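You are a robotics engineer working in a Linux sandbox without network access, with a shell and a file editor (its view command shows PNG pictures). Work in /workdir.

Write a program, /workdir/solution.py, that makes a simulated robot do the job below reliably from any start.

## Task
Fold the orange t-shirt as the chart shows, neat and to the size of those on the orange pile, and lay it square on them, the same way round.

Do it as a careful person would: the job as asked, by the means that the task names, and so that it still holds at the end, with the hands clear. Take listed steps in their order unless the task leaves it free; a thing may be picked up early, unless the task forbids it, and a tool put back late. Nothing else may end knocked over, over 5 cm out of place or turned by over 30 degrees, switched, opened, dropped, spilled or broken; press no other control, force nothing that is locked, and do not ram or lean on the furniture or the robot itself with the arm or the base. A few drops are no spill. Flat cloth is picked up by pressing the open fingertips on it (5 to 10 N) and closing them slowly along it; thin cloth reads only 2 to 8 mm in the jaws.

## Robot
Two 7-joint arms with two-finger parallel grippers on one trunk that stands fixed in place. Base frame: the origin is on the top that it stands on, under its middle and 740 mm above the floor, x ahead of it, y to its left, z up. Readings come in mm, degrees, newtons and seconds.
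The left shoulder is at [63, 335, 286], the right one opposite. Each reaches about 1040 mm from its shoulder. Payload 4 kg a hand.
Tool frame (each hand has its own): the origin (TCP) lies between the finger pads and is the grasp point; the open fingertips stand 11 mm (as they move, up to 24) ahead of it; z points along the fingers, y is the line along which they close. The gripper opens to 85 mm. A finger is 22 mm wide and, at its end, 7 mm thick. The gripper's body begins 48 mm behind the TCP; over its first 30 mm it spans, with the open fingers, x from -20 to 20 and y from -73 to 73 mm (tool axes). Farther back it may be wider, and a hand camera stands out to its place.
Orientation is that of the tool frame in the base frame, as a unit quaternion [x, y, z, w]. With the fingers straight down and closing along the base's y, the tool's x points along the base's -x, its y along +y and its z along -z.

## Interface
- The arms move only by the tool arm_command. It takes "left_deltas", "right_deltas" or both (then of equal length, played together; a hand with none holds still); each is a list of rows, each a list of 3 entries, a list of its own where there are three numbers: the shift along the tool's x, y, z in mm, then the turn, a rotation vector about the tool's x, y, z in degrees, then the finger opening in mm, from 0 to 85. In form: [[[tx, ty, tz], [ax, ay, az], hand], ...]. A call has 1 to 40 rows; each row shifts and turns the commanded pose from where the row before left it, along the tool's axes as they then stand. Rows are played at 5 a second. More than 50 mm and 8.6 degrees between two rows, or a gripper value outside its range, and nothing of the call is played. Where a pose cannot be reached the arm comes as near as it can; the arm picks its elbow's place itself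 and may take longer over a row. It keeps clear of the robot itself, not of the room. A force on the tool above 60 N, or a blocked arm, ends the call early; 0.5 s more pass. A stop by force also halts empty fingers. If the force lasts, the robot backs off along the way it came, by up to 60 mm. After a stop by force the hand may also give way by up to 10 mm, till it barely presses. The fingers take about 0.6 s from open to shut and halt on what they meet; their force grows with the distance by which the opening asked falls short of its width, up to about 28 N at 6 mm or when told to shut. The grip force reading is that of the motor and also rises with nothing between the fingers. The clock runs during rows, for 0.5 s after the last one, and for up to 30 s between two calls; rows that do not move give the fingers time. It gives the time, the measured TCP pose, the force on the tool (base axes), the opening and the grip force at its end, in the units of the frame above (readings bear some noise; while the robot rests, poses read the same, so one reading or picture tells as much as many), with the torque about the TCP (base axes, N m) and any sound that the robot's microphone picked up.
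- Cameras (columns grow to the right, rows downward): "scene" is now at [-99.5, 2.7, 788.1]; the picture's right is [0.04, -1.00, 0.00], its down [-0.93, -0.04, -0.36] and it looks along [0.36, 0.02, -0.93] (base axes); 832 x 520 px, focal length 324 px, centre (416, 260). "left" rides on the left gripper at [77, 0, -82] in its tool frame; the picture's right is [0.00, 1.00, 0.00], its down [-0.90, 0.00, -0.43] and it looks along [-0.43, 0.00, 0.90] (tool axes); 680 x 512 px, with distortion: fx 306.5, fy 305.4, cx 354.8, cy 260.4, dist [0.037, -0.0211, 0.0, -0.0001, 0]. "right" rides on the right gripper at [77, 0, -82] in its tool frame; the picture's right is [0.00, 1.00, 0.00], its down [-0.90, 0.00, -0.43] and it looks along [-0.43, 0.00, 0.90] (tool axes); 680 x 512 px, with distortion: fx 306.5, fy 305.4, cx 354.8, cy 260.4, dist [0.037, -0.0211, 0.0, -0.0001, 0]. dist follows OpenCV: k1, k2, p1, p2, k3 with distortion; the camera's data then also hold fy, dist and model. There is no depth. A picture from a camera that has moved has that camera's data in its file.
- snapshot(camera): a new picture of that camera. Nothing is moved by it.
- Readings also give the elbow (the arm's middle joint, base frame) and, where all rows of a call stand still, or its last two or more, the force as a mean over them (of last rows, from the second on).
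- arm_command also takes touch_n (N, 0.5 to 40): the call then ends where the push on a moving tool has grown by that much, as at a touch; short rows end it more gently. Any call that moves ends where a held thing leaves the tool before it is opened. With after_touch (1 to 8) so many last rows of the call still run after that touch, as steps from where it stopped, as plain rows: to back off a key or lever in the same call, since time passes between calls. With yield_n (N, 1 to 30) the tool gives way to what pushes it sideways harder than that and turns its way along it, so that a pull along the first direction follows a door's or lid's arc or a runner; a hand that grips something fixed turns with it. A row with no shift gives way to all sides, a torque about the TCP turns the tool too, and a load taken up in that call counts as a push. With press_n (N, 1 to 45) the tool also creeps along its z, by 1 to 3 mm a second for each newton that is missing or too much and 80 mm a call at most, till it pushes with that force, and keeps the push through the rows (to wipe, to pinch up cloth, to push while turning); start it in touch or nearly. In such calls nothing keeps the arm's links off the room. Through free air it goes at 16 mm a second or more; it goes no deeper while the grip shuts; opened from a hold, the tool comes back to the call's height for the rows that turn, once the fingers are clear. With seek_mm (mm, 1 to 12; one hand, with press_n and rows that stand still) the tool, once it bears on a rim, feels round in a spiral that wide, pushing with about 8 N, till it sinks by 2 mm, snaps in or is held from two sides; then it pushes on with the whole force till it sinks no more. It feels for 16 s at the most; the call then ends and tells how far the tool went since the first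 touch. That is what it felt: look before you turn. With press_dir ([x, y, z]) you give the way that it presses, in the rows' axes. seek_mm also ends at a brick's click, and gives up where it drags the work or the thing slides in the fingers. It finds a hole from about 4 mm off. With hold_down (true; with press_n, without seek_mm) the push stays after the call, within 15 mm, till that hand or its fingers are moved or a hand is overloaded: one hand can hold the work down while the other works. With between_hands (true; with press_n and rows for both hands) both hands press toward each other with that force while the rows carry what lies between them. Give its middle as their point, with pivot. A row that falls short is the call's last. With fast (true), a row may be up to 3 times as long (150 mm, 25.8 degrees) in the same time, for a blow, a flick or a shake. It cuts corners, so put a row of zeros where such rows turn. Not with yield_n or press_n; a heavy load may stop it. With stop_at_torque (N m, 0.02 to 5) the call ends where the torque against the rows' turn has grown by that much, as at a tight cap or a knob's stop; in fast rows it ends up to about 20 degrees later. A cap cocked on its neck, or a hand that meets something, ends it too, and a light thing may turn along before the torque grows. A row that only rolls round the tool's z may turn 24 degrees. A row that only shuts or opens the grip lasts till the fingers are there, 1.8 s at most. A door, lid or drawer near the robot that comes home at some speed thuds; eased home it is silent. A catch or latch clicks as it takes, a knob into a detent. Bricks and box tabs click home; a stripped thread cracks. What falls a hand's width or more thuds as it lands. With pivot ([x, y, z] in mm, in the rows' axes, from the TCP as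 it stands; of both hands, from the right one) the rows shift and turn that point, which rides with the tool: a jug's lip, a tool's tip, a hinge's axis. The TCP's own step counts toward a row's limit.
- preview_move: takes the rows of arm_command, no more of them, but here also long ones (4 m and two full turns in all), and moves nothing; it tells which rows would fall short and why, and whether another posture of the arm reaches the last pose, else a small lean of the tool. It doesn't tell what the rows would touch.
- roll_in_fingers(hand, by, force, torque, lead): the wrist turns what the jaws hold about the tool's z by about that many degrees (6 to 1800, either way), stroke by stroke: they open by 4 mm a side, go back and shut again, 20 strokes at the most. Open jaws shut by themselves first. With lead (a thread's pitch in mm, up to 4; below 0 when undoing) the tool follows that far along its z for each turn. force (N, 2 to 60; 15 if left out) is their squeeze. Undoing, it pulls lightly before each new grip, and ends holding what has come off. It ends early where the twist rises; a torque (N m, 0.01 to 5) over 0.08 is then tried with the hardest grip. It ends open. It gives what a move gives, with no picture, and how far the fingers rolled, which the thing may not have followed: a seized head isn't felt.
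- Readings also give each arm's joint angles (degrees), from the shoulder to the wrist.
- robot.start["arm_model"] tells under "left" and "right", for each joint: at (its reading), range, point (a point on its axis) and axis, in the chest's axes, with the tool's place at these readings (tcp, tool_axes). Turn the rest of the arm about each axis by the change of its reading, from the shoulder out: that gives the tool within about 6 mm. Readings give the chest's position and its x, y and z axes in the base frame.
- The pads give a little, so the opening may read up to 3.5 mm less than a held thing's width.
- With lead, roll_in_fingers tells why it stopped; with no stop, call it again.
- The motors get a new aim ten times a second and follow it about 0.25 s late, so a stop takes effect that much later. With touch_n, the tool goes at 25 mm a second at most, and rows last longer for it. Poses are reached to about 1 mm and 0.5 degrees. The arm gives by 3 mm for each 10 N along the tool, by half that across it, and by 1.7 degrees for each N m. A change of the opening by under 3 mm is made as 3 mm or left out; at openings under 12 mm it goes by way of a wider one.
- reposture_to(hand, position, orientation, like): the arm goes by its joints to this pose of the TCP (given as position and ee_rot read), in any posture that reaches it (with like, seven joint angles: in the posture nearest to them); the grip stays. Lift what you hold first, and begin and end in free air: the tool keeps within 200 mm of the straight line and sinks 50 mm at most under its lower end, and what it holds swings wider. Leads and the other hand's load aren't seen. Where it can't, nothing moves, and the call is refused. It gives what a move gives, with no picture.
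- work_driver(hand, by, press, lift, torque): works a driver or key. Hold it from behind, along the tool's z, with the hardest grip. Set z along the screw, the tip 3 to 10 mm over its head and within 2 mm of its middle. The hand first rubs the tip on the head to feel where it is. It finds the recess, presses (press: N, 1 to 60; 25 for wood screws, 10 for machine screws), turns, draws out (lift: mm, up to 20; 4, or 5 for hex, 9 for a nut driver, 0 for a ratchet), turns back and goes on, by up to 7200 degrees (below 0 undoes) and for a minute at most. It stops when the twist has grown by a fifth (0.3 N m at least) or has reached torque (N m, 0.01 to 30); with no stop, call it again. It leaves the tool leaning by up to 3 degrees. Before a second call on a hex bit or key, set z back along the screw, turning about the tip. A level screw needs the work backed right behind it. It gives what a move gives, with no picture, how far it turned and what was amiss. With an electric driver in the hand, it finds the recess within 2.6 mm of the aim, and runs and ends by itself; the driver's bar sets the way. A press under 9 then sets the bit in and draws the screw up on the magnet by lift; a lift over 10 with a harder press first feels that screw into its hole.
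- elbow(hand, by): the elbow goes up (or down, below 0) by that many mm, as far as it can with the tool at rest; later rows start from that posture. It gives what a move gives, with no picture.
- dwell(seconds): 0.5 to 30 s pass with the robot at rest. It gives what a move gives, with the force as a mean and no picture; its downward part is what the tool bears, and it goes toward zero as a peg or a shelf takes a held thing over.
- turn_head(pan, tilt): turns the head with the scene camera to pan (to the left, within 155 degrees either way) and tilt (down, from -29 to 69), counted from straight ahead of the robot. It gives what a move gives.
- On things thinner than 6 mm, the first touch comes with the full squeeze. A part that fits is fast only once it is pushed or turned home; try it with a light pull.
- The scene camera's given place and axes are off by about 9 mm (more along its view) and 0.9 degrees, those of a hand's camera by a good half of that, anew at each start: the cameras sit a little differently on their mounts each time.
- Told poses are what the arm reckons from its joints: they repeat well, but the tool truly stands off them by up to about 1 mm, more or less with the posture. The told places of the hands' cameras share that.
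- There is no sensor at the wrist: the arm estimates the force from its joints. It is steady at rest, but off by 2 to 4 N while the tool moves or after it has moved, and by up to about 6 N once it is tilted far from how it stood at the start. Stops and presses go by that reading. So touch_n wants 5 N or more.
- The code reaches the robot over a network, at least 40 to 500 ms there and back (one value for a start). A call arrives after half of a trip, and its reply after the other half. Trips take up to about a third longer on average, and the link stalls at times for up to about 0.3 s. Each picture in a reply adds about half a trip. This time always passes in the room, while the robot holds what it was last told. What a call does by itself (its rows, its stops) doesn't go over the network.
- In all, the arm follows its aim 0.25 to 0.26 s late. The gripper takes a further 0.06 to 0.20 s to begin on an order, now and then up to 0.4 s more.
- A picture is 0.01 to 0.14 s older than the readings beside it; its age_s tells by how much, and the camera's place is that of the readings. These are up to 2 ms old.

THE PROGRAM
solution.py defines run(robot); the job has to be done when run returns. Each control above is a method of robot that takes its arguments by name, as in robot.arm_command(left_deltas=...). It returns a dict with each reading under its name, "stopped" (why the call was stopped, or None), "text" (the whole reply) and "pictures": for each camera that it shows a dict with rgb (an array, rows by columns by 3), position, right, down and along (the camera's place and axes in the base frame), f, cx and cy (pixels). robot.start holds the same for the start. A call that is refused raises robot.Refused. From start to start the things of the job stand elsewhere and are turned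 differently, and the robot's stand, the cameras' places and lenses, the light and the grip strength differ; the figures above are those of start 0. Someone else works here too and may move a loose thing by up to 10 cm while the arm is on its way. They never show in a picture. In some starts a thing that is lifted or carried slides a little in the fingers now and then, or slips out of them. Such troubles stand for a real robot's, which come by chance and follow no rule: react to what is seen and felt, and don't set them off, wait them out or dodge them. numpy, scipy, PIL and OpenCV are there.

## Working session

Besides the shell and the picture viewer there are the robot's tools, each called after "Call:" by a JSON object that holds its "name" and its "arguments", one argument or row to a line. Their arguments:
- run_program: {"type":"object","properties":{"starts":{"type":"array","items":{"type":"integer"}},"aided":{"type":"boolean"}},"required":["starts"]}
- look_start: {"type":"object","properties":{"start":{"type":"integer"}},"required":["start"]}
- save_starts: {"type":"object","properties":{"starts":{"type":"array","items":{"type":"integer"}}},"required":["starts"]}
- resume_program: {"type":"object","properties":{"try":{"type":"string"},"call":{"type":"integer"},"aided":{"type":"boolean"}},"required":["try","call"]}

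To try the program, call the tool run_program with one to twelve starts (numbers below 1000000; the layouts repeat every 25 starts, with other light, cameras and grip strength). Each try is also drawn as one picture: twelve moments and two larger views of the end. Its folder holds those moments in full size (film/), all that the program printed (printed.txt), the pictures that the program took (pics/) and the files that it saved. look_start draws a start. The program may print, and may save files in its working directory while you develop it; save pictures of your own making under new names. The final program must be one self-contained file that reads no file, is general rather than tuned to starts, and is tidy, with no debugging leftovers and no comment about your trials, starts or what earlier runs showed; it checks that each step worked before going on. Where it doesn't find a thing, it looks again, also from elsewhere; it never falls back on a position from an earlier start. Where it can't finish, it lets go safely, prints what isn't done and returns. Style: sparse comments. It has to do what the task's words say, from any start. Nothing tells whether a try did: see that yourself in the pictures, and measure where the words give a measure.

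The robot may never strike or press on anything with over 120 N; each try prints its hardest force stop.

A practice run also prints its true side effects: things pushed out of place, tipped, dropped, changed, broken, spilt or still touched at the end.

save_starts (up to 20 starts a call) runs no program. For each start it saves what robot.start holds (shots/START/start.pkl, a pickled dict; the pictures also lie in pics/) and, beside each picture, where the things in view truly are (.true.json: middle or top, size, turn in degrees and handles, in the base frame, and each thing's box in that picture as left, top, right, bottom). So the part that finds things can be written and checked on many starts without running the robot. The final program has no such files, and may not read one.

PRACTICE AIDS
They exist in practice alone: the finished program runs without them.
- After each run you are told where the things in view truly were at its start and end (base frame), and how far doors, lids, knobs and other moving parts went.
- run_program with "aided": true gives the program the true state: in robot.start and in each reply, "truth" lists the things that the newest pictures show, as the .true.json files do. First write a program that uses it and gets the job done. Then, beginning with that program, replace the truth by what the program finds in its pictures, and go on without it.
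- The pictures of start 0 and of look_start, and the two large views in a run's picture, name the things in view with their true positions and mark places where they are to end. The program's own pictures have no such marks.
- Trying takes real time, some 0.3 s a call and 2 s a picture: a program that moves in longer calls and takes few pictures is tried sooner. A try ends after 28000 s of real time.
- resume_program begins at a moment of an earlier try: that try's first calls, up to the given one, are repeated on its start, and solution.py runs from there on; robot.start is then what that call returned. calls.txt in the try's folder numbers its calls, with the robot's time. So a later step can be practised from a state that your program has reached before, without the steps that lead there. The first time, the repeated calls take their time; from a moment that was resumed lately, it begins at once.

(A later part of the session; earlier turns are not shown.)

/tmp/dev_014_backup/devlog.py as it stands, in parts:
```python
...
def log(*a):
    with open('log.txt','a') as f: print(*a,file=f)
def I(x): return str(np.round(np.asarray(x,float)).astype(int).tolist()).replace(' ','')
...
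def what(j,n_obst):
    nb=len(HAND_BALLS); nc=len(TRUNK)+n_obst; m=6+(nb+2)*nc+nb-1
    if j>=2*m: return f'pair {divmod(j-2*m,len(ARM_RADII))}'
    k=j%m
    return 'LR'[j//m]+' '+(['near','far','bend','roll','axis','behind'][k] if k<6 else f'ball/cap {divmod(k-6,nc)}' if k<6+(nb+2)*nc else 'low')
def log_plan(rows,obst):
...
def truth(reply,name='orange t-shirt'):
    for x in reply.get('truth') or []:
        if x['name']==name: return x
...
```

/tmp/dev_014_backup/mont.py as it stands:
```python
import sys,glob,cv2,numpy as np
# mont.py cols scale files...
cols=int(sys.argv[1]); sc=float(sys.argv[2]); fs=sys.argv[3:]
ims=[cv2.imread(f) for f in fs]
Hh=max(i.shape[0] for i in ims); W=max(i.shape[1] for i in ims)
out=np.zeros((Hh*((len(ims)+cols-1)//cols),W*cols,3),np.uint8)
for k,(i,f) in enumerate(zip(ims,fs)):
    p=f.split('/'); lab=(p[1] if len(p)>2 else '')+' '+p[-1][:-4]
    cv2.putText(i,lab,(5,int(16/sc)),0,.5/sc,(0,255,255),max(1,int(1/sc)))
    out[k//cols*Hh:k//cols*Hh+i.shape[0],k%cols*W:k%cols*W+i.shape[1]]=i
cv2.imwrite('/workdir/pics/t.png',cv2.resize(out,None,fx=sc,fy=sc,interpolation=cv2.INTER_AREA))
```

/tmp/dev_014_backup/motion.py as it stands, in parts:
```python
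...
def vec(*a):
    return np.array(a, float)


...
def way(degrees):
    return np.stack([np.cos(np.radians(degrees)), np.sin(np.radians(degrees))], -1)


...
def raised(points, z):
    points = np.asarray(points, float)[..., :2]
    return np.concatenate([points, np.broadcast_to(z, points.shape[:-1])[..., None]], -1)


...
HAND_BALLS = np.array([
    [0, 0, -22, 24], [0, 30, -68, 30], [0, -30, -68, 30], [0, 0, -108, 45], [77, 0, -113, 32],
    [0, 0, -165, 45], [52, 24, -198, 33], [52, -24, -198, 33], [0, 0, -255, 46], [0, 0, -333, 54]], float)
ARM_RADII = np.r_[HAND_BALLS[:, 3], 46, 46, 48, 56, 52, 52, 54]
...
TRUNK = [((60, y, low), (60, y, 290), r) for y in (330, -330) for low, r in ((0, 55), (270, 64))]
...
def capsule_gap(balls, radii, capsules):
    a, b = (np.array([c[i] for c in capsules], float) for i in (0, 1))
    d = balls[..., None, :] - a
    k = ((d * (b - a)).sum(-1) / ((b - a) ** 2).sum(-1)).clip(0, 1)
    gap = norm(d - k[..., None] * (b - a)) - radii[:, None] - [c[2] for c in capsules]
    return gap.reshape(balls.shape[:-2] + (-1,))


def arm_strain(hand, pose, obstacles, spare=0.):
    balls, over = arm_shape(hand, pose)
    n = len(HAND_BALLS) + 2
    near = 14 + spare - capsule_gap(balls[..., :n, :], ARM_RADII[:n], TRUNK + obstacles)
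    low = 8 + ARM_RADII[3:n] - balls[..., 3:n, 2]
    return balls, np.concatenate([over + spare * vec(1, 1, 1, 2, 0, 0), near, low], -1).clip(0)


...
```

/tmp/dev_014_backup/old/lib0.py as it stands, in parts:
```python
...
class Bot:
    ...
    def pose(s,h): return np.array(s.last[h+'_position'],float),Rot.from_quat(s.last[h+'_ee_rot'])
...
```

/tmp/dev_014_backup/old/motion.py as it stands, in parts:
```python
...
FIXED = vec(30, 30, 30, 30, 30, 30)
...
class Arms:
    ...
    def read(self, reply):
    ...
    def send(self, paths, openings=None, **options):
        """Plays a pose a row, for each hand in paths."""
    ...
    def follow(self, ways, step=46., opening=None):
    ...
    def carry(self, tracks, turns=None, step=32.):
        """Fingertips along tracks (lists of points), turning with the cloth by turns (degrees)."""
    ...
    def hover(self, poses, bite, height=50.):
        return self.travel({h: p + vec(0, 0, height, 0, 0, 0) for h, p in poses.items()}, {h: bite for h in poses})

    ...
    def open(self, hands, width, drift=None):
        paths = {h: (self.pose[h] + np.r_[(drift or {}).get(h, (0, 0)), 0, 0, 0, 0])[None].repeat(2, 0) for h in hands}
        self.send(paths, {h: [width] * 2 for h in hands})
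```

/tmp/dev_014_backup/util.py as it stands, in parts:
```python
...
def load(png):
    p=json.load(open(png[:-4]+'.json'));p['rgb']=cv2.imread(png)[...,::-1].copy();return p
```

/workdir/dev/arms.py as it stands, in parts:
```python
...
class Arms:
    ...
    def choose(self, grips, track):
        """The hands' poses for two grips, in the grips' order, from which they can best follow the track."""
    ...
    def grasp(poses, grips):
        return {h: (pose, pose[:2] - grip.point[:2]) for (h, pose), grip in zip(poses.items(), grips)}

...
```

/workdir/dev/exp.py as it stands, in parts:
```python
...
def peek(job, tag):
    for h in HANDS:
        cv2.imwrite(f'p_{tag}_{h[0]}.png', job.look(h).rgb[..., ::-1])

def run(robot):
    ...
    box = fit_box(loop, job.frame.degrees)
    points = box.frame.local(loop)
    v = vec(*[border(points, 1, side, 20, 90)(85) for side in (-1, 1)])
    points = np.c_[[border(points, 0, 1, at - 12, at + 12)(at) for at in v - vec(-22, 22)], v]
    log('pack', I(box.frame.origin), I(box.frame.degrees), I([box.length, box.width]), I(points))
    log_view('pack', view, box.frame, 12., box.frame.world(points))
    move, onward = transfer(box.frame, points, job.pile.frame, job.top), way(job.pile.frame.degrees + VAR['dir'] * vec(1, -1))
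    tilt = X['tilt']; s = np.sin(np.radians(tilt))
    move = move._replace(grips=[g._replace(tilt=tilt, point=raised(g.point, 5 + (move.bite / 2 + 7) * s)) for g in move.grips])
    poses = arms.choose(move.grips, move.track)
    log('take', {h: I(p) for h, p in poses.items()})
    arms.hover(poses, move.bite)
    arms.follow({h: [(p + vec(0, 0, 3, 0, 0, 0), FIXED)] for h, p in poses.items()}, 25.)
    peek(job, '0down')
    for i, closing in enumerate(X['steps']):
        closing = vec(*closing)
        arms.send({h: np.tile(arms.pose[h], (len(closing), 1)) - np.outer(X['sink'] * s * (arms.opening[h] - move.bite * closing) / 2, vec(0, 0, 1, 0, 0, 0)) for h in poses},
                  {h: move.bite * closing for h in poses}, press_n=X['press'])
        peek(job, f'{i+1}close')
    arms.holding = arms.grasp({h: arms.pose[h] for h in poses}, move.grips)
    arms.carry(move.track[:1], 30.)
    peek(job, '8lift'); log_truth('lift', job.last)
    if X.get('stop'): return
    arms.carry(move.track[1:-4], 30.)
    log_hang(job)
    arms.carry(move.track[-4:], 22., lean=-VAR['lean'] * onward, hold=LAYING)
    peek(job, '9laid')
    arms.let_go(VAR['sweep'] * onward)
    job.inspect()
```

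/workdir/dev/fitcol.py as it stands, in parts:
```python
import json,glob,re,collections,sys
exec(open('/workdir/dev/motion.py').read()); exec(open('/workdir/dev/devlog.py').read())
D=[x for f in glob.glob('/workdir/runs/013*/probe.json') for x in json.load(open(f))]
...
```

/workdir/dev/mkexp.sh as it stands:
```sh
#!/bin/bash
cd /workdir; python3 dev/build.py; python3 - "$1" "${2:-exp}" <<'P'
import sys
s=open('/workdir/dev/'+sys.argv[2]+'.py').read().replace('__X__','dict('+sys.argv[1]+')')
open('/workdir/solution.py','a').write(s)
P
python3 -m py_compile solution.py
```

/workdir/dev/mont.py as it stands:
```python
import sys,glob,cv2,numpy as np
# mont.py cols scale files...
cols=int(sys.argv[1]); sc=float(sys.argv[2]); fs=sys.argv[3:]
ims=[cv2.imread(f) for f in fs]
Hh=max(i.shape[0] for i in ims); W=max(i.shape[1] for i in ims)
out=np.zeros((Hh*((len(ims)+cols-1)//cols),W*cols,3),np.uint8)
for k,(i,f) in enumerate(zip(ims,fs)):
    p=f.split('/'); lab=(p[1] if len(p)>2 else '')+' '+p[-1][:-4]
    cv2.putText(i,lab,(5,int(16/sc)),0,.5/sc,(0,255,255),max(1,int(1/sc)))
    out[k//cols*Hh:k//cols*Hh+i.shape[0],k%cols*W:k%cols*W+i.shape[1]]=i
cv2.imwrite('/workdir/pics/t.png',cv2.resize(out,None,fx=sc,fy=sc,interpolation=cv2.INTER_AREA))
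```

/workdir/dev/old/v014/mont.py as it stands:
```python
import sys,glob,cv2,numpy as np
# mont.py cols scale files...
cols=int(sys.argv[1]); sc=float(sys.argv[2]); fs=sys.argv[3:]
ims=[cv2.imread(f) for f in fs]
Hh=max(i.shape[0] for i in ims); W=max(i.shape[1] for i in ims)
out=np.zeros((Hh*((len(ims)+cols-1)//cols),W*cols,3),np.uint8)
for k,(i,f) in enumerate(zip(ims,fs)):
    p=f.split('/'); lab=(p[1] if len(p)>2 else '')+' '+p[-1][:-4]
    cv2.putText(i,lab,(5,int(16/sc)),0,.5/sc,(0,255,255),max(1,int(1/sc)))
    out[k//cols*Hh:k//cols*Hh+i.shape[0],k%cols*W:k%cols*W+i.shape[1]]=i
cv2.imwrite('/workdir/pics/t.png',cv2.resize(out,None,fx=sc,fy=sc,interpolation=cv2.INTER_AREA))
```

View /workdir/pics/t.png

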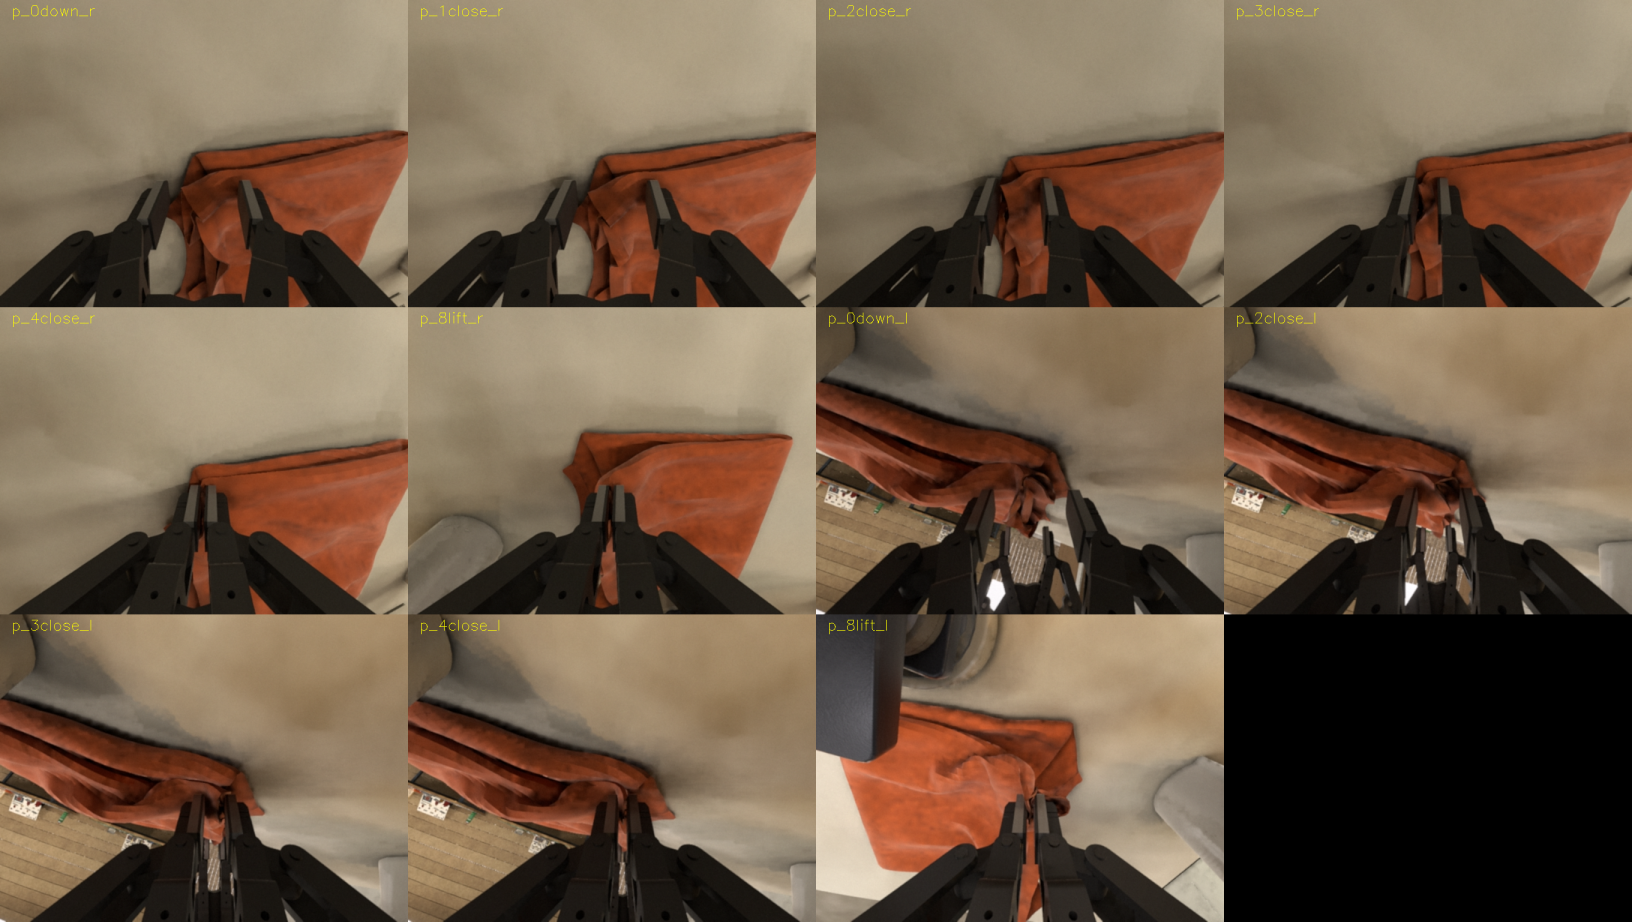

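```bash
cd /workdir; python3 - <<'E'
p='/workdir/dev/motion.py'; s=open(p).read()
s=s.replace('''    n = len(HAND_BALLS) + 2
    near = 14 + spare - capsule_gap(balls[..., :n, :], ARM_RADII[:n], TRUNK + obstacles)
''','''    n = len(HAND_BALLS) + 2
    near = 14 + spare - np.concatenate([capsule_gap(balls[..., :n, :], ARM_RADII[:n], TRUNK + obstacles),
                                        capsule_gap(balls[..., n:, :], ARM_RADII[n:] + 20, TRUNK[-2:])], -1)
''')
open(p,'w').write(s)
p='/workdir/dev/devlog.py'; s=open(p).read()
s=s.replace("m=6+(nb+2)*nc+nb-1","m=6+(nb+2)*nc+10+nb-1").replace("else 'low')","else 'post' if k<16+(nb+2)*nc else 'low')")
open(p,'w').write(s)
p='/workdir/dev/exp.py'; s=open(p).read()
a=s.index("    move = move._replace(grips"); b=s.index("    arms.carry(move.track[:1]")
s=s[:a]+'''    bite = move.bite
    start = [g._replace(tilt=tilt, point=raised(g.point[:2] - X['asym'] * bite / 2 * way(g.closing), 2 + (bite / 2 + 7) * s)) for g in move.grips]
    poses = arms.choose(start, move.track)
    log('take', {h: I(p) for h, p in poses.items()})
    arms.hover(poses, move.bite)
    arms.follow({h: [(p + vec(0, 0, 1, 0, 0, 0), FIXED)] for h, p in poses.items()}, 25.)
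    if X.get('peek'): peek(job, '0down')
    closing = vec(*X['steps'])
    arms.send({h: arms.pose[h] + np.outer(1 - closing, np.r_[X['asym'] * bite / 2 * way(g.closing), -X['sink'], 0, 0, 0]) for h, g in zip(poses, start)},
              {h: bite * closing for h in poses}, press_n=X['press'])
    peek(job, '1close')
    arms.holding = arms.grasp({h: arms.pose[h] for h in poses}, move.grips)
'''+s[b:]
s=s.replace("    if X.get('stop'): return\n","    if X.get('stop') or truth(job.last)['neck'][2] < 15: return\n")
open(p,'w').write(s)
E
dev/mkexp.sh "run='014_start2',tilt=12,sink=2,press=8.,asym=1,bite=44.,spot=(36,22),back=32,steps=(1,1,1,.8,.6,.4,.2,0,0,0),peek=1"
```

```text
(no output)
```

Call:
{"name": "resume_program", "arguments": {
  "try": "014_start2",
  "call": 63,
  "aided": true
}}

```text
start 2: the program ran to its end; ended at 237 s after 25 calls; force stops 0; side effects: none; picture: runs/016_start2/film.png
truly, at the start (base frame, mm): orange t-shirt middle [177.0, -177.0, 23.0], its own corners (two of the hem, then the upper outer ends) [[353.0, -46.0, 2.0], [296.0, -369.0, 2.0], [77.0, -212.0, 1.0], [79.0, -128.0, 1.0]], the middle of its top edge [113.0, -197.0, 35.0], 37% lying open; folded orange t-shirt middle [225.0, -543.0, 31.0], turned 103.0 degrees; folded orange t-shirt middle [225.0, -553.0, 10.0], turned 100.0 degrees
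truly, at the end (base frame, mm): orange t-shirt middle [268.0, -533.0, 51.0], its own corners (two of the hem, then the upper outer ends) [[151.0, -603.0, 49.0], [148.0, -514.0, 63.0], [247.0, -461.0, 61.0], [258.0, -559.0, 46.0]], the middle of its top edge [172.0, -550.0, 47.0], 28% lying open; folded orange t-shirt middle [225.0, -543.0, 31.0], turned 103.0 degrees; folded orange t-shirt middle [225.0, -553.0, 10.0], turned 100.0 degrees
```

```bash
cd /workdir; cd runs/$(ls -t runs | head -1); cut -c1-330 log.txt; python3 ../../dev/mont.py 4 0.6 p_*.png o_hang_h.png o_end.png o_side.png
```

```text
VAR {'hem': -39, 'back': 32, 'zend': 22, 'bite': 44.0, 'dir': 0, 'spot': (36, 22), 'lean': 22, 'sweep': 40, 'run': '014_start2', 'tilt': 12, 'sink': 2, 'press': 8.0, 'asym': 1, 'steps': (1, 1, 1, 0.8, 0.6, 0.4, 0.2, 0, 0, 0), 'peek': 1}
pack [167,72] 102 [248,218] [[110,-109],[104,106]]
   hold 738 1139 {'right': '[233,183,8,192,2,-12]', 'left': '[75,147,14,22,34,1]'}
   hold 809 1139 {'right': '[233,183,8,372,2,-12]', 'left': '[75,147,14,22,34,1]'}
take {'right': '[233,183,8,192,2,-12]', 'left': '[75,147,14,22,34,1]'}
   plan strain 18 row 3/15 pair (4, 5) at [181,287,256,100,4,5,228,154,216,214,-7,1]
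t=200.2 r=15  | l [75,145,64,22,34,1] e2/0 F[0,0,0] w43.9 | r [232,184,57,192,2,-12] e1/0 F[-1,1,-1] w43.6
t=201.3 r=23  | l [75,147,15,22,34,1] e1/0 F[2,-1,0] w43.9 | r [233,183,10,191,3,-12] e1/0 F[0,1,-1] w43.6
t=204.2 r=79  | r [239,164,8,191,3,-12] e2/0 F[1,4,8] w6.4 | l [84,127,12,22,34,1] e5/0 F[1,5,10] w6.4
t=206.5 r=134  | l [89,96,87,21,-3,1] e4/0 F[1,0,0] w5.6 | r [244,132,85,191,0,0] e6/0 F[-2,-1,0] w5.2
## lift t=0 [[196, 126, 109], [102, 113, 84], [89, 50, 25], [187, 87, 43]] [160, 124, 90] top 114.0 c [[264, 138, 78], [56, 103, 93], [87, -71, 12], [296, -26, 7]]
t=214.1 r=256  | l [359,-443,278,-54,27,-24] e3/1 F[1,1,-1] w5.2 | r [394,-599,278,102,3,1] e3/0 F[0,0,-1] w5.2
t=218.3 r=326  | l [177,-482,60,-51,-7,-21] e3/0 F[2,-1,4] w5.2 | r [203,-637,58,101,22,5] e1/0 F[-1,0,4] w5.2
t=219.7 r=354  | r [193,-640,58,101,22,5] e1/0 F[-1,1,1] w26.0 | l [168,-483,58,-51,-7,-21] e3/1 F[1,0,2] w26.0
   plan strain 12 row 1/4 L ball/cap (4, 2) at [160,-488,58,-45,-9,-22,183,-642,58,101,22,5]
t=221.1 r=378  | l [136,-503,57,-26,-15,-25] e1/0 F[2,1,1] w26.0 | r [153,-648,58,101,22,5] e1/0 F[0,0,0] w26.0
t=228.3 r=413  | l [381,479,326,206,-1,0] e4/0 F[0,0,-2] w26.0 | r [252,-578,320,128,0,0] e1/1 F[-2,0,-1] w85.2
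## end t=0 [[151, -603, 49], [148, -514, 63], [247, -461, 61], [258, -559, 46]] [172, -550, 47] top 72.0 c [[339, -407, 43], [125, -468, 49], [162, -658, 48], [385, -618, 42]]
end ('[-19,-2]', '[244,220]', '[-49,-3]')
t=230.9 r=419  | r [372,-512,129,192,0,0] e1/0 F[-1,0,0] w85.2
t=232.8 r=424  | l [380,478,330,205,0,0] e1/0 F[1,-1,0] w26.0 | r [379,-479,331,155,0,0] e1/0 F[-2,1,-2] w85.2
```

View /workdir/pics/t.png

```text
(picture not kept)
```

```bash
cd /workdir/runs/016_start2; python3 - <<'E'
import cv2,numpy as np
a=cv2.resize(cv2.imread('o_end.png'),None,fx=2,fy=2,interpolation=cv2.INTER_CUBIC)
b=cv2.resize(cv2.imread('../014_start2/o_pile0.png'),None,fx=2,fy=2,interpolation=cv2.INTER_CUBIC)
cv2.imwrite('/workdir/pics/t.png',np.hstack([a,b]))
E
cd /workdir; python3 - <<'E'
import json
for x in json.load(open('/workdir/shots/2/pics/000_scene.true.json'))['things']: print(x)
E
```

```text
{'name': 'orange t-shirt', 'centre': [177.0, -177.0, 23.0], 'corners': [[353.0, -46.0, 2.0], [67.0, -103.0, 28.0], [76.0, -231.0, 8.0], [380.0, -276.0, 3.0]], 'top_z': 105.0, 'own_corners': [[353.0, -46.0, 2.0], [296.0, -369.0, 2.0], [77.0, -212.0, 1.0], [79.0, -128.0, 1.0]], 'lies_open': 0.37, 'neck': [113.0, -197.0, 35.0], 'box': [334, 191, 462, 329]}
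{'name': 'folded orange t-shirt', 'centre': [225.0, -543.0, 31.0], 'size': [215.0, 244.0, 21.0], 'yaw': 103.0, 'tilt': 0, 'foot_top_z': [21.0, 41.0], 'box': [482, 144, 599, 210]}
{'name': 'folded orange t-shirt', 'centre': [225.0, -553.0, 10.0], 'size': [215.0, 244.0, 21.0], 'yaw': 100.0, 'tilt': 0, 'foot_top_z': [-2.0, 22.0], 'box': [481, 175, 505, 212]}
```

View /workdir/pics/t.png

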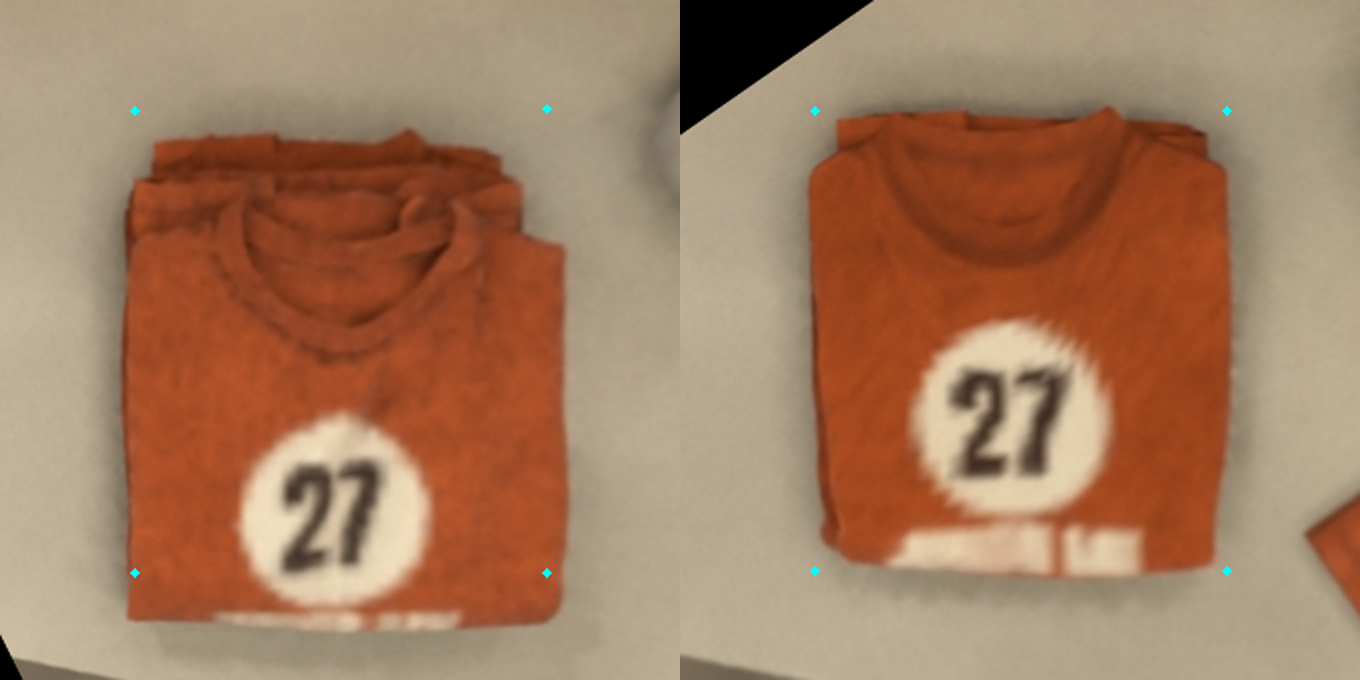

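View /workdir/runs/016_start2/film.png

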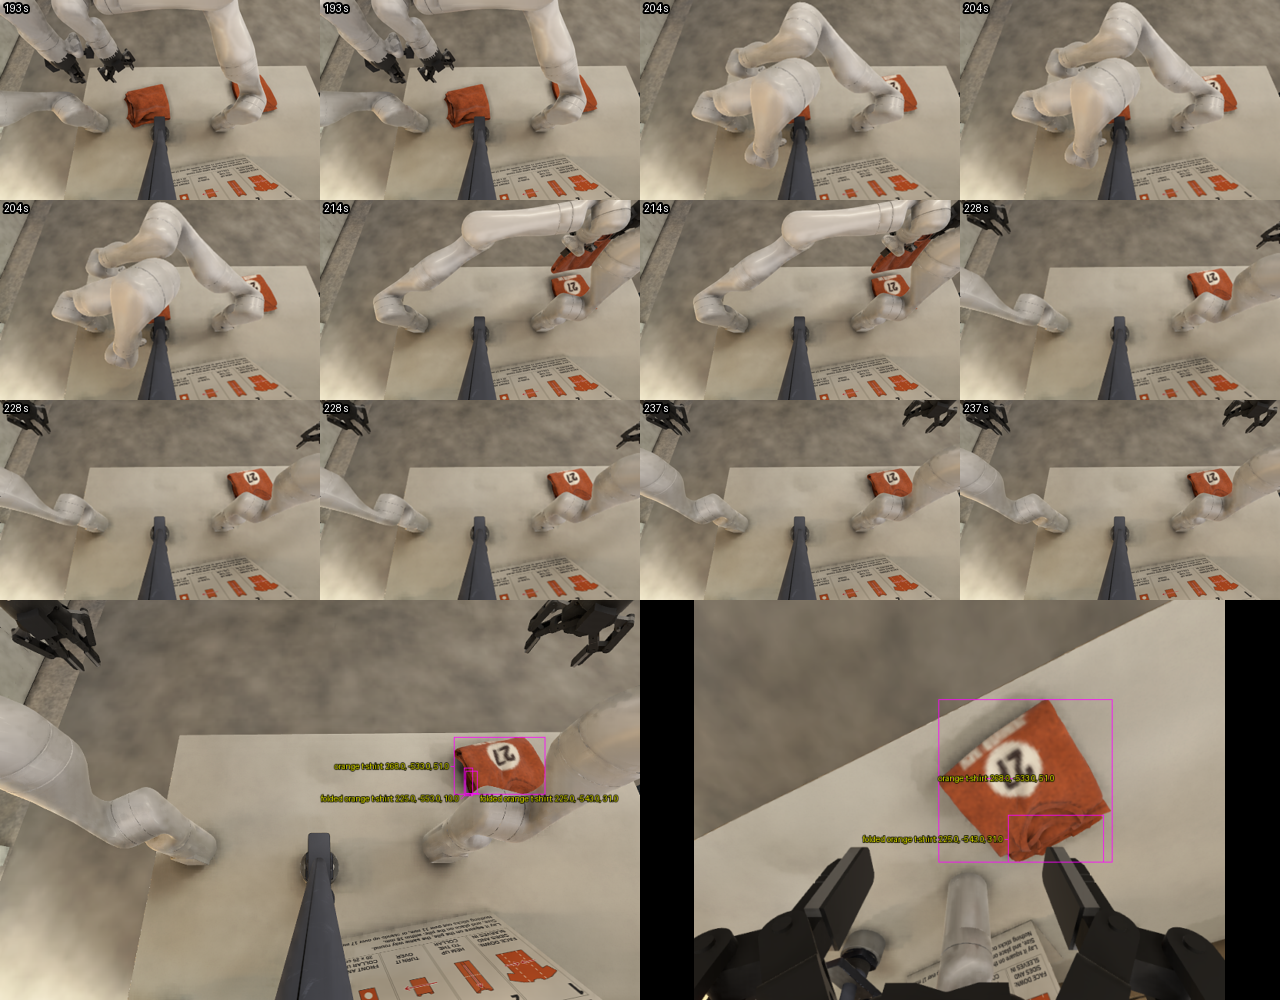

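```bash
cd /workdir; for s in 0 13 17 4 16; do echo "=== $s"; awk '/^pack/||/^drag \[/{f=1} f' runs/014_start$s/log.txt | awk -v s=$s 's==16||/^pack/{g=1} g' | cut -c1-360 | head -32; done
```

```text
=== 0
pack [127,99] 106 [252,228] [[108,-113],[107,111]]
   hold 232 635 {'left': '[177,216,12,186,-20,-2]', 'right': '[15,166,8,196,0,0]'}
   hold 498 635 {'right': '[187,217,8,196,0,0]', 'left': '[25,168,12,196,19,6]'}
take {'left': '[177,216,12,186,-20,-2]', 'right': '[15,166,8,196,0,0]'}
t=213.8 r=2735  | l [177,214,63,187,-20,-2] e3/1 F[2,1,0] w48.0 | r [14,166,58,196,0,0] e1/0 F[1,0,2] w48.4
t=214.9 r=2758  | l [178,216,15,186,-20,-2] e1/0 F[1,1,1] w48.0 | r [15,166,11,196,0,0] e1/0 F[1,0,3] w48.4
t=223.3 r=2846  | l [175,215,10,186,-20,-3] e6/0 F[1,1,7] w3.6 | r [15,167,7,196,0,0] e5/1 F[1,1,7] w4.0
t=231.9 r=2930  | l [262,-573,275,97,-8,-52] e7/0 F[2,3,4] w2.8 | r [213,-413,279,102,14,-34] e3/0 F[1,2,3] w3.6
   plan strain 98 row 5/19 R axis at [242,-577,216,97,-11,-49,193,-417,216,105,18,-14]
t=238.8 r=2984  | l [242,-576,217,96,-11,-49] e251/18 F[1,3,3] w2.8 | r [195,-416,219,105,16,-18] e255/30 F[0,1,1] w3.6
   !! [62,70,-41,29,12,42,15] [-61,-44,-14,145,-13,55,-21] [242,-576,217,96,-11,-49,195,-416,219,105,16,-18] ['right hand out of reach, approached as far as the arm can: row 5 (row 5: joint 4 at its end (1 is at the shoulder); short by 5.0 mm and 4.0 degrees)']
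   plan strain 93 row 1/14 R axis at [232,-579,209,96,-13,-50,185,-419,212,104,18,-10]
t=240.0 r=2993  | l [232,-579,209,96,-13,-50] e238/18 F[2,3,3] w2.8 | r [193,-417,219,105,17,-17] e253/30 F[1,1,2] w3.6
   !! [62,71,-43,29,11,42,17] [-71,-45,-12,145,-18,57,-8] [232,-579,209,96,-13,-50,193,-417,219,105,17,-17] ['right hand out of reach, approached as far as the arm can: row 1 (row 1: joint 4 at its end (1 is at the shoulder); short by 12.0 mm and 6.0 degrees)']
   plan strain 93 row 1/15 R axis at [225,-581,204,96,-16,-52,185,-420,213,103,20,-10]
t=241.2 r=3004  | l [225,-582,204,96,-16,-52] e229/19 F[1,3,3] w2.8 | r [193,-417,218,104,17,-15] e252/29 F[2,0,0] w3.6
   !! [60,72,-46,32,10,38,20] [-81,-45,-11,145,-22,61,4] [225,-582,204,96,-16,-52,193,-417,218,104,17,-15] ['right hand out of reach, approached as far as the arm can: row 1 (row 1: joint 4 at its end (1 is at the shoulder); short by 10.0 mm and 6.0 degrees)']
FAILED the cloth slipped or a hand fell short
t=242.7 r=3025  | l [225,-582,204,96,-16,-52] e0/0 F[1,3,3] w40.8 | r [193,-417,218,104,17,-15] e0/0 F[2,0,0] w40.4
   plan strain 53 row 1/35 R axis at [226,-582,204,97,-19,-53,193,-416,219,103,11,-19]
t=245.4 r=3036  | l [226,-583,204,96,-26,-60] e1080/126 F[1,4,4] w40.8 | r [278,-407,346,125,3,-16] e125/34 F[1,-1,0] w40.4
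   !! [54,78,-59,34,3,35,34] [-92,-36,-43,109,-16,84,-4] [226,-583,204,96,-26,-60,278,-407,346,125,3,-16] ['left hand out of reach, approached as far as the arm can: row 6 (row 6: the arm would meet the other arm; short by 2.0 mm and 3.0 degrees)']
   plan strain 28 row 1/30 pair (6, 0) at [225,-583,204,96,-23,-67,296,-419,348,130,2,-13]
t=253.2 r=3045  | l [379,477,331,204,0,0] e2/0 F[1,-1,0] w40.8 | r [381,-479,330,155,0,0] e1/0 F[3,0,2] w40.4
=== 13
pack [162,79] 101 [245,225] [[106,-115],[101,114]]
   hold 157 251 {'right': '[249,178,8,281,0,0]', 'left': '[42,142,10,111,-4,11]'}
   hold 164 251 {'right': '[249,178,8,101,0,0]', 'left': '[42,142,10,111,-4,11]'}
take {'right': '[249,178,8,281,0,0]', 'left': '[42,142,10,111,-4,11]'}
   plan strain 33 row 8/14 pair (4, 4) at [146,265,229,149,2,9,233,145,180,278,-10,4]
t=234.0 r=2282  | l [42,142,61,112,-5,11] e1/0 F[2,0,1] w43.6 | r [249,178,58,282,0,0] e0/0 F[0,-1,1] w44.5
   plan strain 9 row 2/2 L ball/cap (4, 5) at [42,142,13,111,-4,11,249,178,11,281,0,0]
t=235.3 r=2297  | l [42,141,13,111,-4,11] e1/0 F[1,2,0] w43.6 | r [250,178,11,281,0,0] e1/0 F[1,-1,2] w44.5
t=243.8 r=2509  | r [248,179,6,281,0,0] e5/0 F[-1,-2,7] w1.6 | l [43,142,9,111,-4,11] e4/1 F[3,1,7] w5.9
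t=250.5 r=2783  | l [253,-291,277,49,6,-5] e141/28 F[0,-1,0] w5.2 | r [376,-464,278,218,-2,0] e145/20 F[-3,2,-6] w1.6
   !! [-93,-50,-132,40,-32,92,72] [23,9,53,101,-6,75,70] [253,-291,277,49,6,-5,376,-464,278,218,-2,0] ['left hand out of reach, approached as far as the arm can: row 29 (row 29: the arm would meet the other arm; short by 5.0 mm and 1.0 degrees)', 'stops so far: 1']
t=253.8 r=2841  | l [332,-406,281,28,11,-23] e1/1 F[-1,0,-1] w5.2 | r [388,-606,280,198,0,0] e2/1 F[0,1,1] w0.0
FAILED the cloth slipped or a hand fell short
t=256.2 r=2864  | r [388,-606,281,198,0,0] e1/0 F[0,0,1] w40.0 | l [332,-406,281,28,11,-24] e1/0 F[-1,1,1] w40.0
t=261.9 r=2868  | l [382,479,329,205,0,0] e2/0 F[0,0,-1] w40.0 | r [380,-479,331,155,0,0] e1/0 F[0,-2,0] w40.0
=== 17
pack [360,-295] -53 [255,252] [[100,-116],[99,128]]
   hold 1716 1944 {'right': '[336,-422,8,37,0,0]', 'left': '[490,-309,14,47,-22,-23]'}
   hold 1795 1944 {'right': '[336,-422,8,217,0,0]', 'left': '[490,-309,14,47,-22,-23]'}
take {'right': '[336,-422,8,37,0,0]', 'left': '[490,-309,14,47,-22,-23]'}
   plan strain 40 row 43/43 L far at [490,-309,64,47,-22,-23,336,-422,58,37,0,0]
t=207.3 r=2052  | l [388,435,323,196,-1,-2] e2/0 F[0,0,1] w48.8 | r [336,-422,100,37,0,0] e0/0 F[2,1,0] w48.1
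t=212.9 r=2060  | l [487,-308,77,47,-20,-26] e14/3 F[0,0,0] w48.4 | r [336,-422,58,37,0,0] e0/0 F[2,1,-1] w48.1
   !! [42,85,-49,2,17,90,88] [-2,23,21,133,-18,26,-105] [487,-308,77,47,-20,-26,336,-422,58,37,0,0] ['left hand out of reach, approached as far as the arm can: row 21 (row 21: joint 4 at its end (1 is at the shoulder); short by 12.0 mm and 3.0 degrees)']
   plan strain 40 row 1/1 L far at [490,-309,64,47,-22,-23,336,-422,58,37,0,0]
t=214.2 r=2063  | l [487,-308,76,47,-20,-26] e12/3 F[0,0,0] w48.4 | r [337,-422,58,37,0,0] e1/0 F[1,0,-1] w48.1
   !! [42,85,-49,2,17,90,88] [-1,23,22,133,-18,26,-106] [487,-308,76,47,-20,-26,337,-422,58,37,0,0] ['left hand out of reach, approached as far as the arm can: row 1 (row 1: joint 4 at its end (1 is at the shoulder); short by 12.0 mm and 3.0 degrees)']
   plan strain 40 row 1/1 L far at [490,-309,64,47,-22,-23,336,-422,58,37,0,0]
t=215.4 r=2068  | l [486,-307,73,47,-20,-25] e10/3 F[0,0,0] w48.4 | r [336,-422,58,37,0,0] e0/0 F[2,1,0] w48.1
   !! [42,85,-50,2,17,90,88] [-2,23,21,133,-18,26,-105] [486,-307,73,47,-20,-25,336,-422,58,37,0,0] ['left hand out of reach, approached as far as the arm can: row 1 (row 1: joint 4 at its end (1 is at the shoulder); short by 11.0 mm and 3.0 degrees)']
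   plan strain 38 row 3/3 L far at [490,-309,17,47,-22,-23,336,-422,11,37,0,0]
t=216.9 r=2088  | l [487,-306,56,47,-20,-25] e39/2 F[1,0,0] w48.8 | r [336,-422,27,37,0,0] e16/0 F[2,0,0] w48.1
   !! [42,86,-50,4,18,88,88] [-7,28,16,135,-23,19,-100] [487,-306,56,47,-20,-25,336,-422,27,37,0,0] ['left hand out of reach, approached as far as the arm can: row 2 (row 2: joint 4 at its end (1 is at the shoulder); short by 19.0 mm and 1.0 degrees)']
   plan strain 38 row 2/2 L far at [490,-309,17,47,-22,-23,336,-422,11,37,0,0]
t=218.9 r=2139  | l [485,-306,45,47,-21,-25] e29/2 F[1,0,0] w48.8 | r [336,-422,19,37,0,0] e8/0 F[2,0,-2] w48.1
   !! [42,87,-50,3,17,88,89] [-8,29,14,136,-24,17,-99] [485,-306,45,47,-21,-25,336,-422,19,37,0,0] ['left hand out of reach, approached as far as the arm can: row 1 (row 1: joint 4 at its end (1 is at the shoulder); short by 10.0 mm and 1.0 degrees)']
   plan strain 38 row 2/2 L far at [490,-309,17,47,-22,-23,336,-422,11,37,0,0]
t=219.9 r=2171  | l [485,-306,39,47,-21,-25] e22/2 F[0,1,0] w48.8 | r [337,-422,14,37,0,0] e3/0 F[2,2,-1] w48.1
   !! [43,88,-50,2,18,89,89] [-9,30,13,136,-25,16,-99] [485,-306,39,47,-21,-25,337,-422,14,37,0,0] ['left hand out of reach, approached as far as the arm can: row 1 (row 1: joint 4 at its end (1 is at the shoulder); short by 8.0 mm and 1.0 degrees)']
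t=227.6 r=2394  | r [337,-421,5,36,0,0] e10/1 F[1,1,7] w2.9 | l [475,-320,14,47,-20,-25] e30/0 F[2,3,6] w1.6
   !! [44,90,-49,1,17,87,89] [-10,32,12,136,-27,14,-98] [475,-320,14,47,-20,-25,337,-421,5,36,0,0] []
   plan strain 10 row 1/31 L far at [469,-312,38,47,-19,-25,331,-413,32,36,0,0]
t=236.0 r=2552  | l [644,-368,275,146,41,-26] e12/5 F[2,-1,0] w1.6 | r [782,-487,278,139,14,-17] e4/0 F[2,1,0] w2.3
   !! [54,60,-8,30,34,48,-35] [-4,53,6,29,10,83,-34] [644,-368,275,146,41,-26,782,-487,278,139,14,-17] ['left hand out of reach, approached as far as the arm can: row 31 (row 31: the arm would meet the other arm; short by 10.0 mm and 4.0 degrees)']
t=237.4 r=2564  | l [652,-375,282,150,33,-36] e1/0 F[2,0,0] w1.6 | r [780,-489,281,139,18,-4] e1/0 F[3,0,0] w2.3
t=243.1 r=2627  | l [512,-536,59,149,33,-43] e1/0 F[2,-1,0] w1.6 | r [640,-651,58,139,15,17] e1/0 F[-1,2,0] w2.3
t=245.0 r=2650  | r [634,-658,58,139,14,17] e1/0 F[0,1,1] w26.5 | l [504,-544,59,150,33,-43] e2/0 F[1,0,0] w26.5
t=246.4 r=2667  | l [477,-571,59,150,34,-50] e1/0 F[1,0,-1] w26.5 | r [607,-689,58,139,15,17] e1/0 F[1,2,1] w26.5
=== 4
pack [160,67] 101 [243,215] [[103,-112],[102,109]]
   hold 156 452 {'right': '[234,177,8,191,0,0]', 'left': '[62,145,12,201,19,7]'}
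take {'right': '[234,177,8,191,0,0]', 'left': '[62,145,12,201,19,7]'}
t=203.4 r=2113  | l [62,142,62,201,19,7] e3/0 F[1,-1,2] w40.3 | r [232,176,58,191,0,0] e2/0 F[-1,-1,0] w39.7
t=204.4 r=2133  | l [63,146,15,201,19,7] e1/0 F[0,-1,1] w40.3 | r [235,177,11,191,0,0] e2/0 F[-1,0,0] w39.7
t=212.2 r=2421  | r [236,177,6,191,0,0] e6/0 F[-1,-2,7] w3.1 | l [66,146,8,201,19,7] e7/0 F[0,-1,8] w2.8
t=221.4 r=2578  | l [235,-452,278,130,6,-26] e36/8 F[0,1,-1] w2.5 | r [310,-619,278,117,0,0] e29/3 F[-1,1,-1] w1.6
   !! [-94,-58,-127,29,-50,77,-13] [-16,12,42,96,-9,74,-3] [235,-452,278,130,6,-26,310,-619,278,117,0,0] ['left hand out of reach, approached as far as the arm can: row 35 (row 35: the arm would meet the other arm; short by 12.0 mm and 3.0 degrees)']
t=222.4 r=2588  | l [237,-487,281,124,6,-33] e1/1 F[1,0,0] w2.5 | r [304,-647,281,114,2,-2] e1/0 F[0,1,0] w1.6
t=224.1 r=2613  | l [232,-490,238,124,5,-30] e276/36 F[1,0,0] w2.5 | r [295,-651,223,114,8,1] e263/15 F[-2,0,-1] w1.6
   !! [-94,-62,-128,30,-53,69,-6] [-27,15,42,105,-20,63,11] [232,-490,238,124,5,-30,295,-651,223,114,8,1] ['left hand out of reach, approached as far as the arm can: row 3 (row 3: the arm would meet the other arm; short by 16.0 mm and 1.0 degrees)']
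t=228.3 r=2694  | l [40,-576,58,124,-31,-43] e1/1 F[2,0,0] w2.5 | r [107,-733,57,114,21,9] e1/0 F[0,0,0] w1.6
t=229.3 r=2724  | r [97,-737,57,114,21,9] e1/1 F[-2,0,0] w25.7 | l [30,-581,62,124,-31,-43] e4/0 F[2,0,3] w25.1
t=230.4 r=2745  | l [-4,-595,64,124,-41,-48] e2/1 F[2,4,5] w25.1 | r [61,-754,57,114,21,9] e1/0 F[-1,0,-1] w25.7
t=232.4 r=2764  | l [68,-476,136,134,-42,-39] e1023/91 F[1,-1,-1] w25.7 | r [75,-739,141,113,18,8] e215/20 F[-1,0,-1] w84.9
   !! [-98,-68,-143,54,-97,75,16] [-74,35,41,99,-37,74,63] [68,-476,136,134,-42,-39,75,-739,141,113,18,8] ["left hand out of reach, approached as far as the arm can: row 5 (row 5: the arm would meet the robot's body; short by 31.0 mm and 3.0 degrees)"]
t=238.6 r=2770  | l [384,476,334,205,0,0] e6/0 F[0,-1,0] w25.7 | r [160,-655,320,107,0,0] e0/0 F[-1,1,-1] w85.2
## end t=0 [[109, -655, 80], [281, -589, 98], [136, -588, 85], [235, -534, 59]] [89, -501, 49] top 116.0 c [[211, -449, 16], [9, -550, 53], [96, -718, 52], [292, -595, 88]]
end None
t=241.9 r=2776  | r [283,-551,130,204,0,0] e1/0 F[-1,0,-2] w85.2
t=244.2 r=2780  | l [379,478,331,205,0,0] e1/0 F[0,0,0] w25.7 | r [381,-478,330,155,0,0] e1/0 F[-2,0,-1] w85.2
=== 16
drag [[50,-119],[385,-117]]
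   hold 14 15 {'right': '[37,147,8,309,-5,6]', 'left': '[256,-118,6,129,0,0]'}
take {'right': '[37,147,8,309,-5,6]', 'left': '[256,-118,6,129,0,0]'}
t=111.2 r=775  | l [258,-119,55,129,0,0] e3/0 F[0,1,1] w44.4 | r [35,145,58,309,-5,6] e3/0 F[-1,0,0] w44.0
t=112.3 r=781  | l [256,-118,9,129,0,0] e0/0 F[-1,0,-1] w44.4 | r [37,147,10,309,-5,6] e1/0 F[-1,0,0] w44.0
t=115.9 r=842  | r [37,149,6,309,-5,6] e5/0 F[0,-2,7] w3.6 | l [257,-118,5,130,0,0] e4/0 F[0,-1,7] w4.4
t=117.6 r=880  | l [180,-168,11,125,0,0] e28/1 F[1,-1,-1] w4.4 | r [-24,109,10,305,-4,0] e15/1 F[2,0,1] w3.6
   !! [53,54,-41,91,43,52,-55] [75,46,-35,106,36,38,-5] [180,-168,11,125,0,0,-24,109,10,305,-4,0] ['left hand out of reach, approached as far as the arm can: row 5 (row 5: the arm would meet the other arm; short by 8.0 mm and 0.0 degrees)']
t=119.5 r=912  | l [158,-184,14,124,-3,-3] e1/0 F[0,-1,0] w4.4 | r [-37,102,15,304,-6,-1] e1/0 F[1,-1,-1] w3.2
t=120.9 r=929  | r [-37,102,15,304,-6,-1] e0/0 F[0,-1,-1] w36.4 | l [158,-185,14,124,-3,-3] e1/0 F[0,-2,0] w36.4
t=122.6 r=951  | l [158,-185,18,124,-3,-3] e766/81 F[1,-1,-1] w36.4 | r [-38,102,58,303,-6,-2] e765/152 F[-1,-1,0] w36.4
   !! [45,63,-61,90,58,60,-65] [72,43,-41,104,29,45,-3] [158,-185,18,124,-3,-3,-38,102,58,303,-6,-2] ['left hand out of reach, approached as far as the arm can: row 1 (row 1: the arm would meet the other arm; short by 40.0 mm and 1.0 degrees)']
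t=124.9 r=984  | l [158,-185,63,124,-4,-3] e749/81 F[-1,-2,-1] w36.4 | r [-33,101,103,299,-5,-3] e747/149 F[-1,0,-1] w36.4
   !! [40,80,-94,89,79,89,-74] [71,39,-43,100,25,54,-3] [158,-185,63,124,-4,-3,-33,101,103,299,-5,-3] ['left hand out of reach, approached as far as the arm can: row 2 (row 2: the arm would meet the other arm; short by 40.0 mm and 1.0 degrees)']
t=125.7 r=994  | l [159,-182,79,124,-5,-4] e741/80 F[-1,-1,-3] w36.4 | r [-33,103,102,299,-4,-3] e749/149 F[0,-1,0] w36.4
   !! [38,79,-95,90,77,88,-74] [72,39,-42,100,26,54,-4] [159,-182,79,124,-5,-4,-33,103,102,299,-4,-3] ['left hand out of reach, approached as far as the arm can: row 1 (row 1: the arm would meet the other arm; short by 23.0 mm and 2.0 degrees)']
## half t=0 [[-29, 147, 12], [163, 281, 10], [447, 19, 6], [187, -122, 29]] [274, -209, 2] top 31.0 c [[-67, 120, 14], [171, -258, 5], [447, 19, 6], [163, 281, 10]]
FAILED an edge of the shirt is not where it should be
t=134.8 r=1129  | l [378,480,329,205,0,0] e2/0 F[0,-1,-1] w36.4 | r [379,-480,328,154,-1,-1] e3/0 F[0,0,-2] w36.4
```

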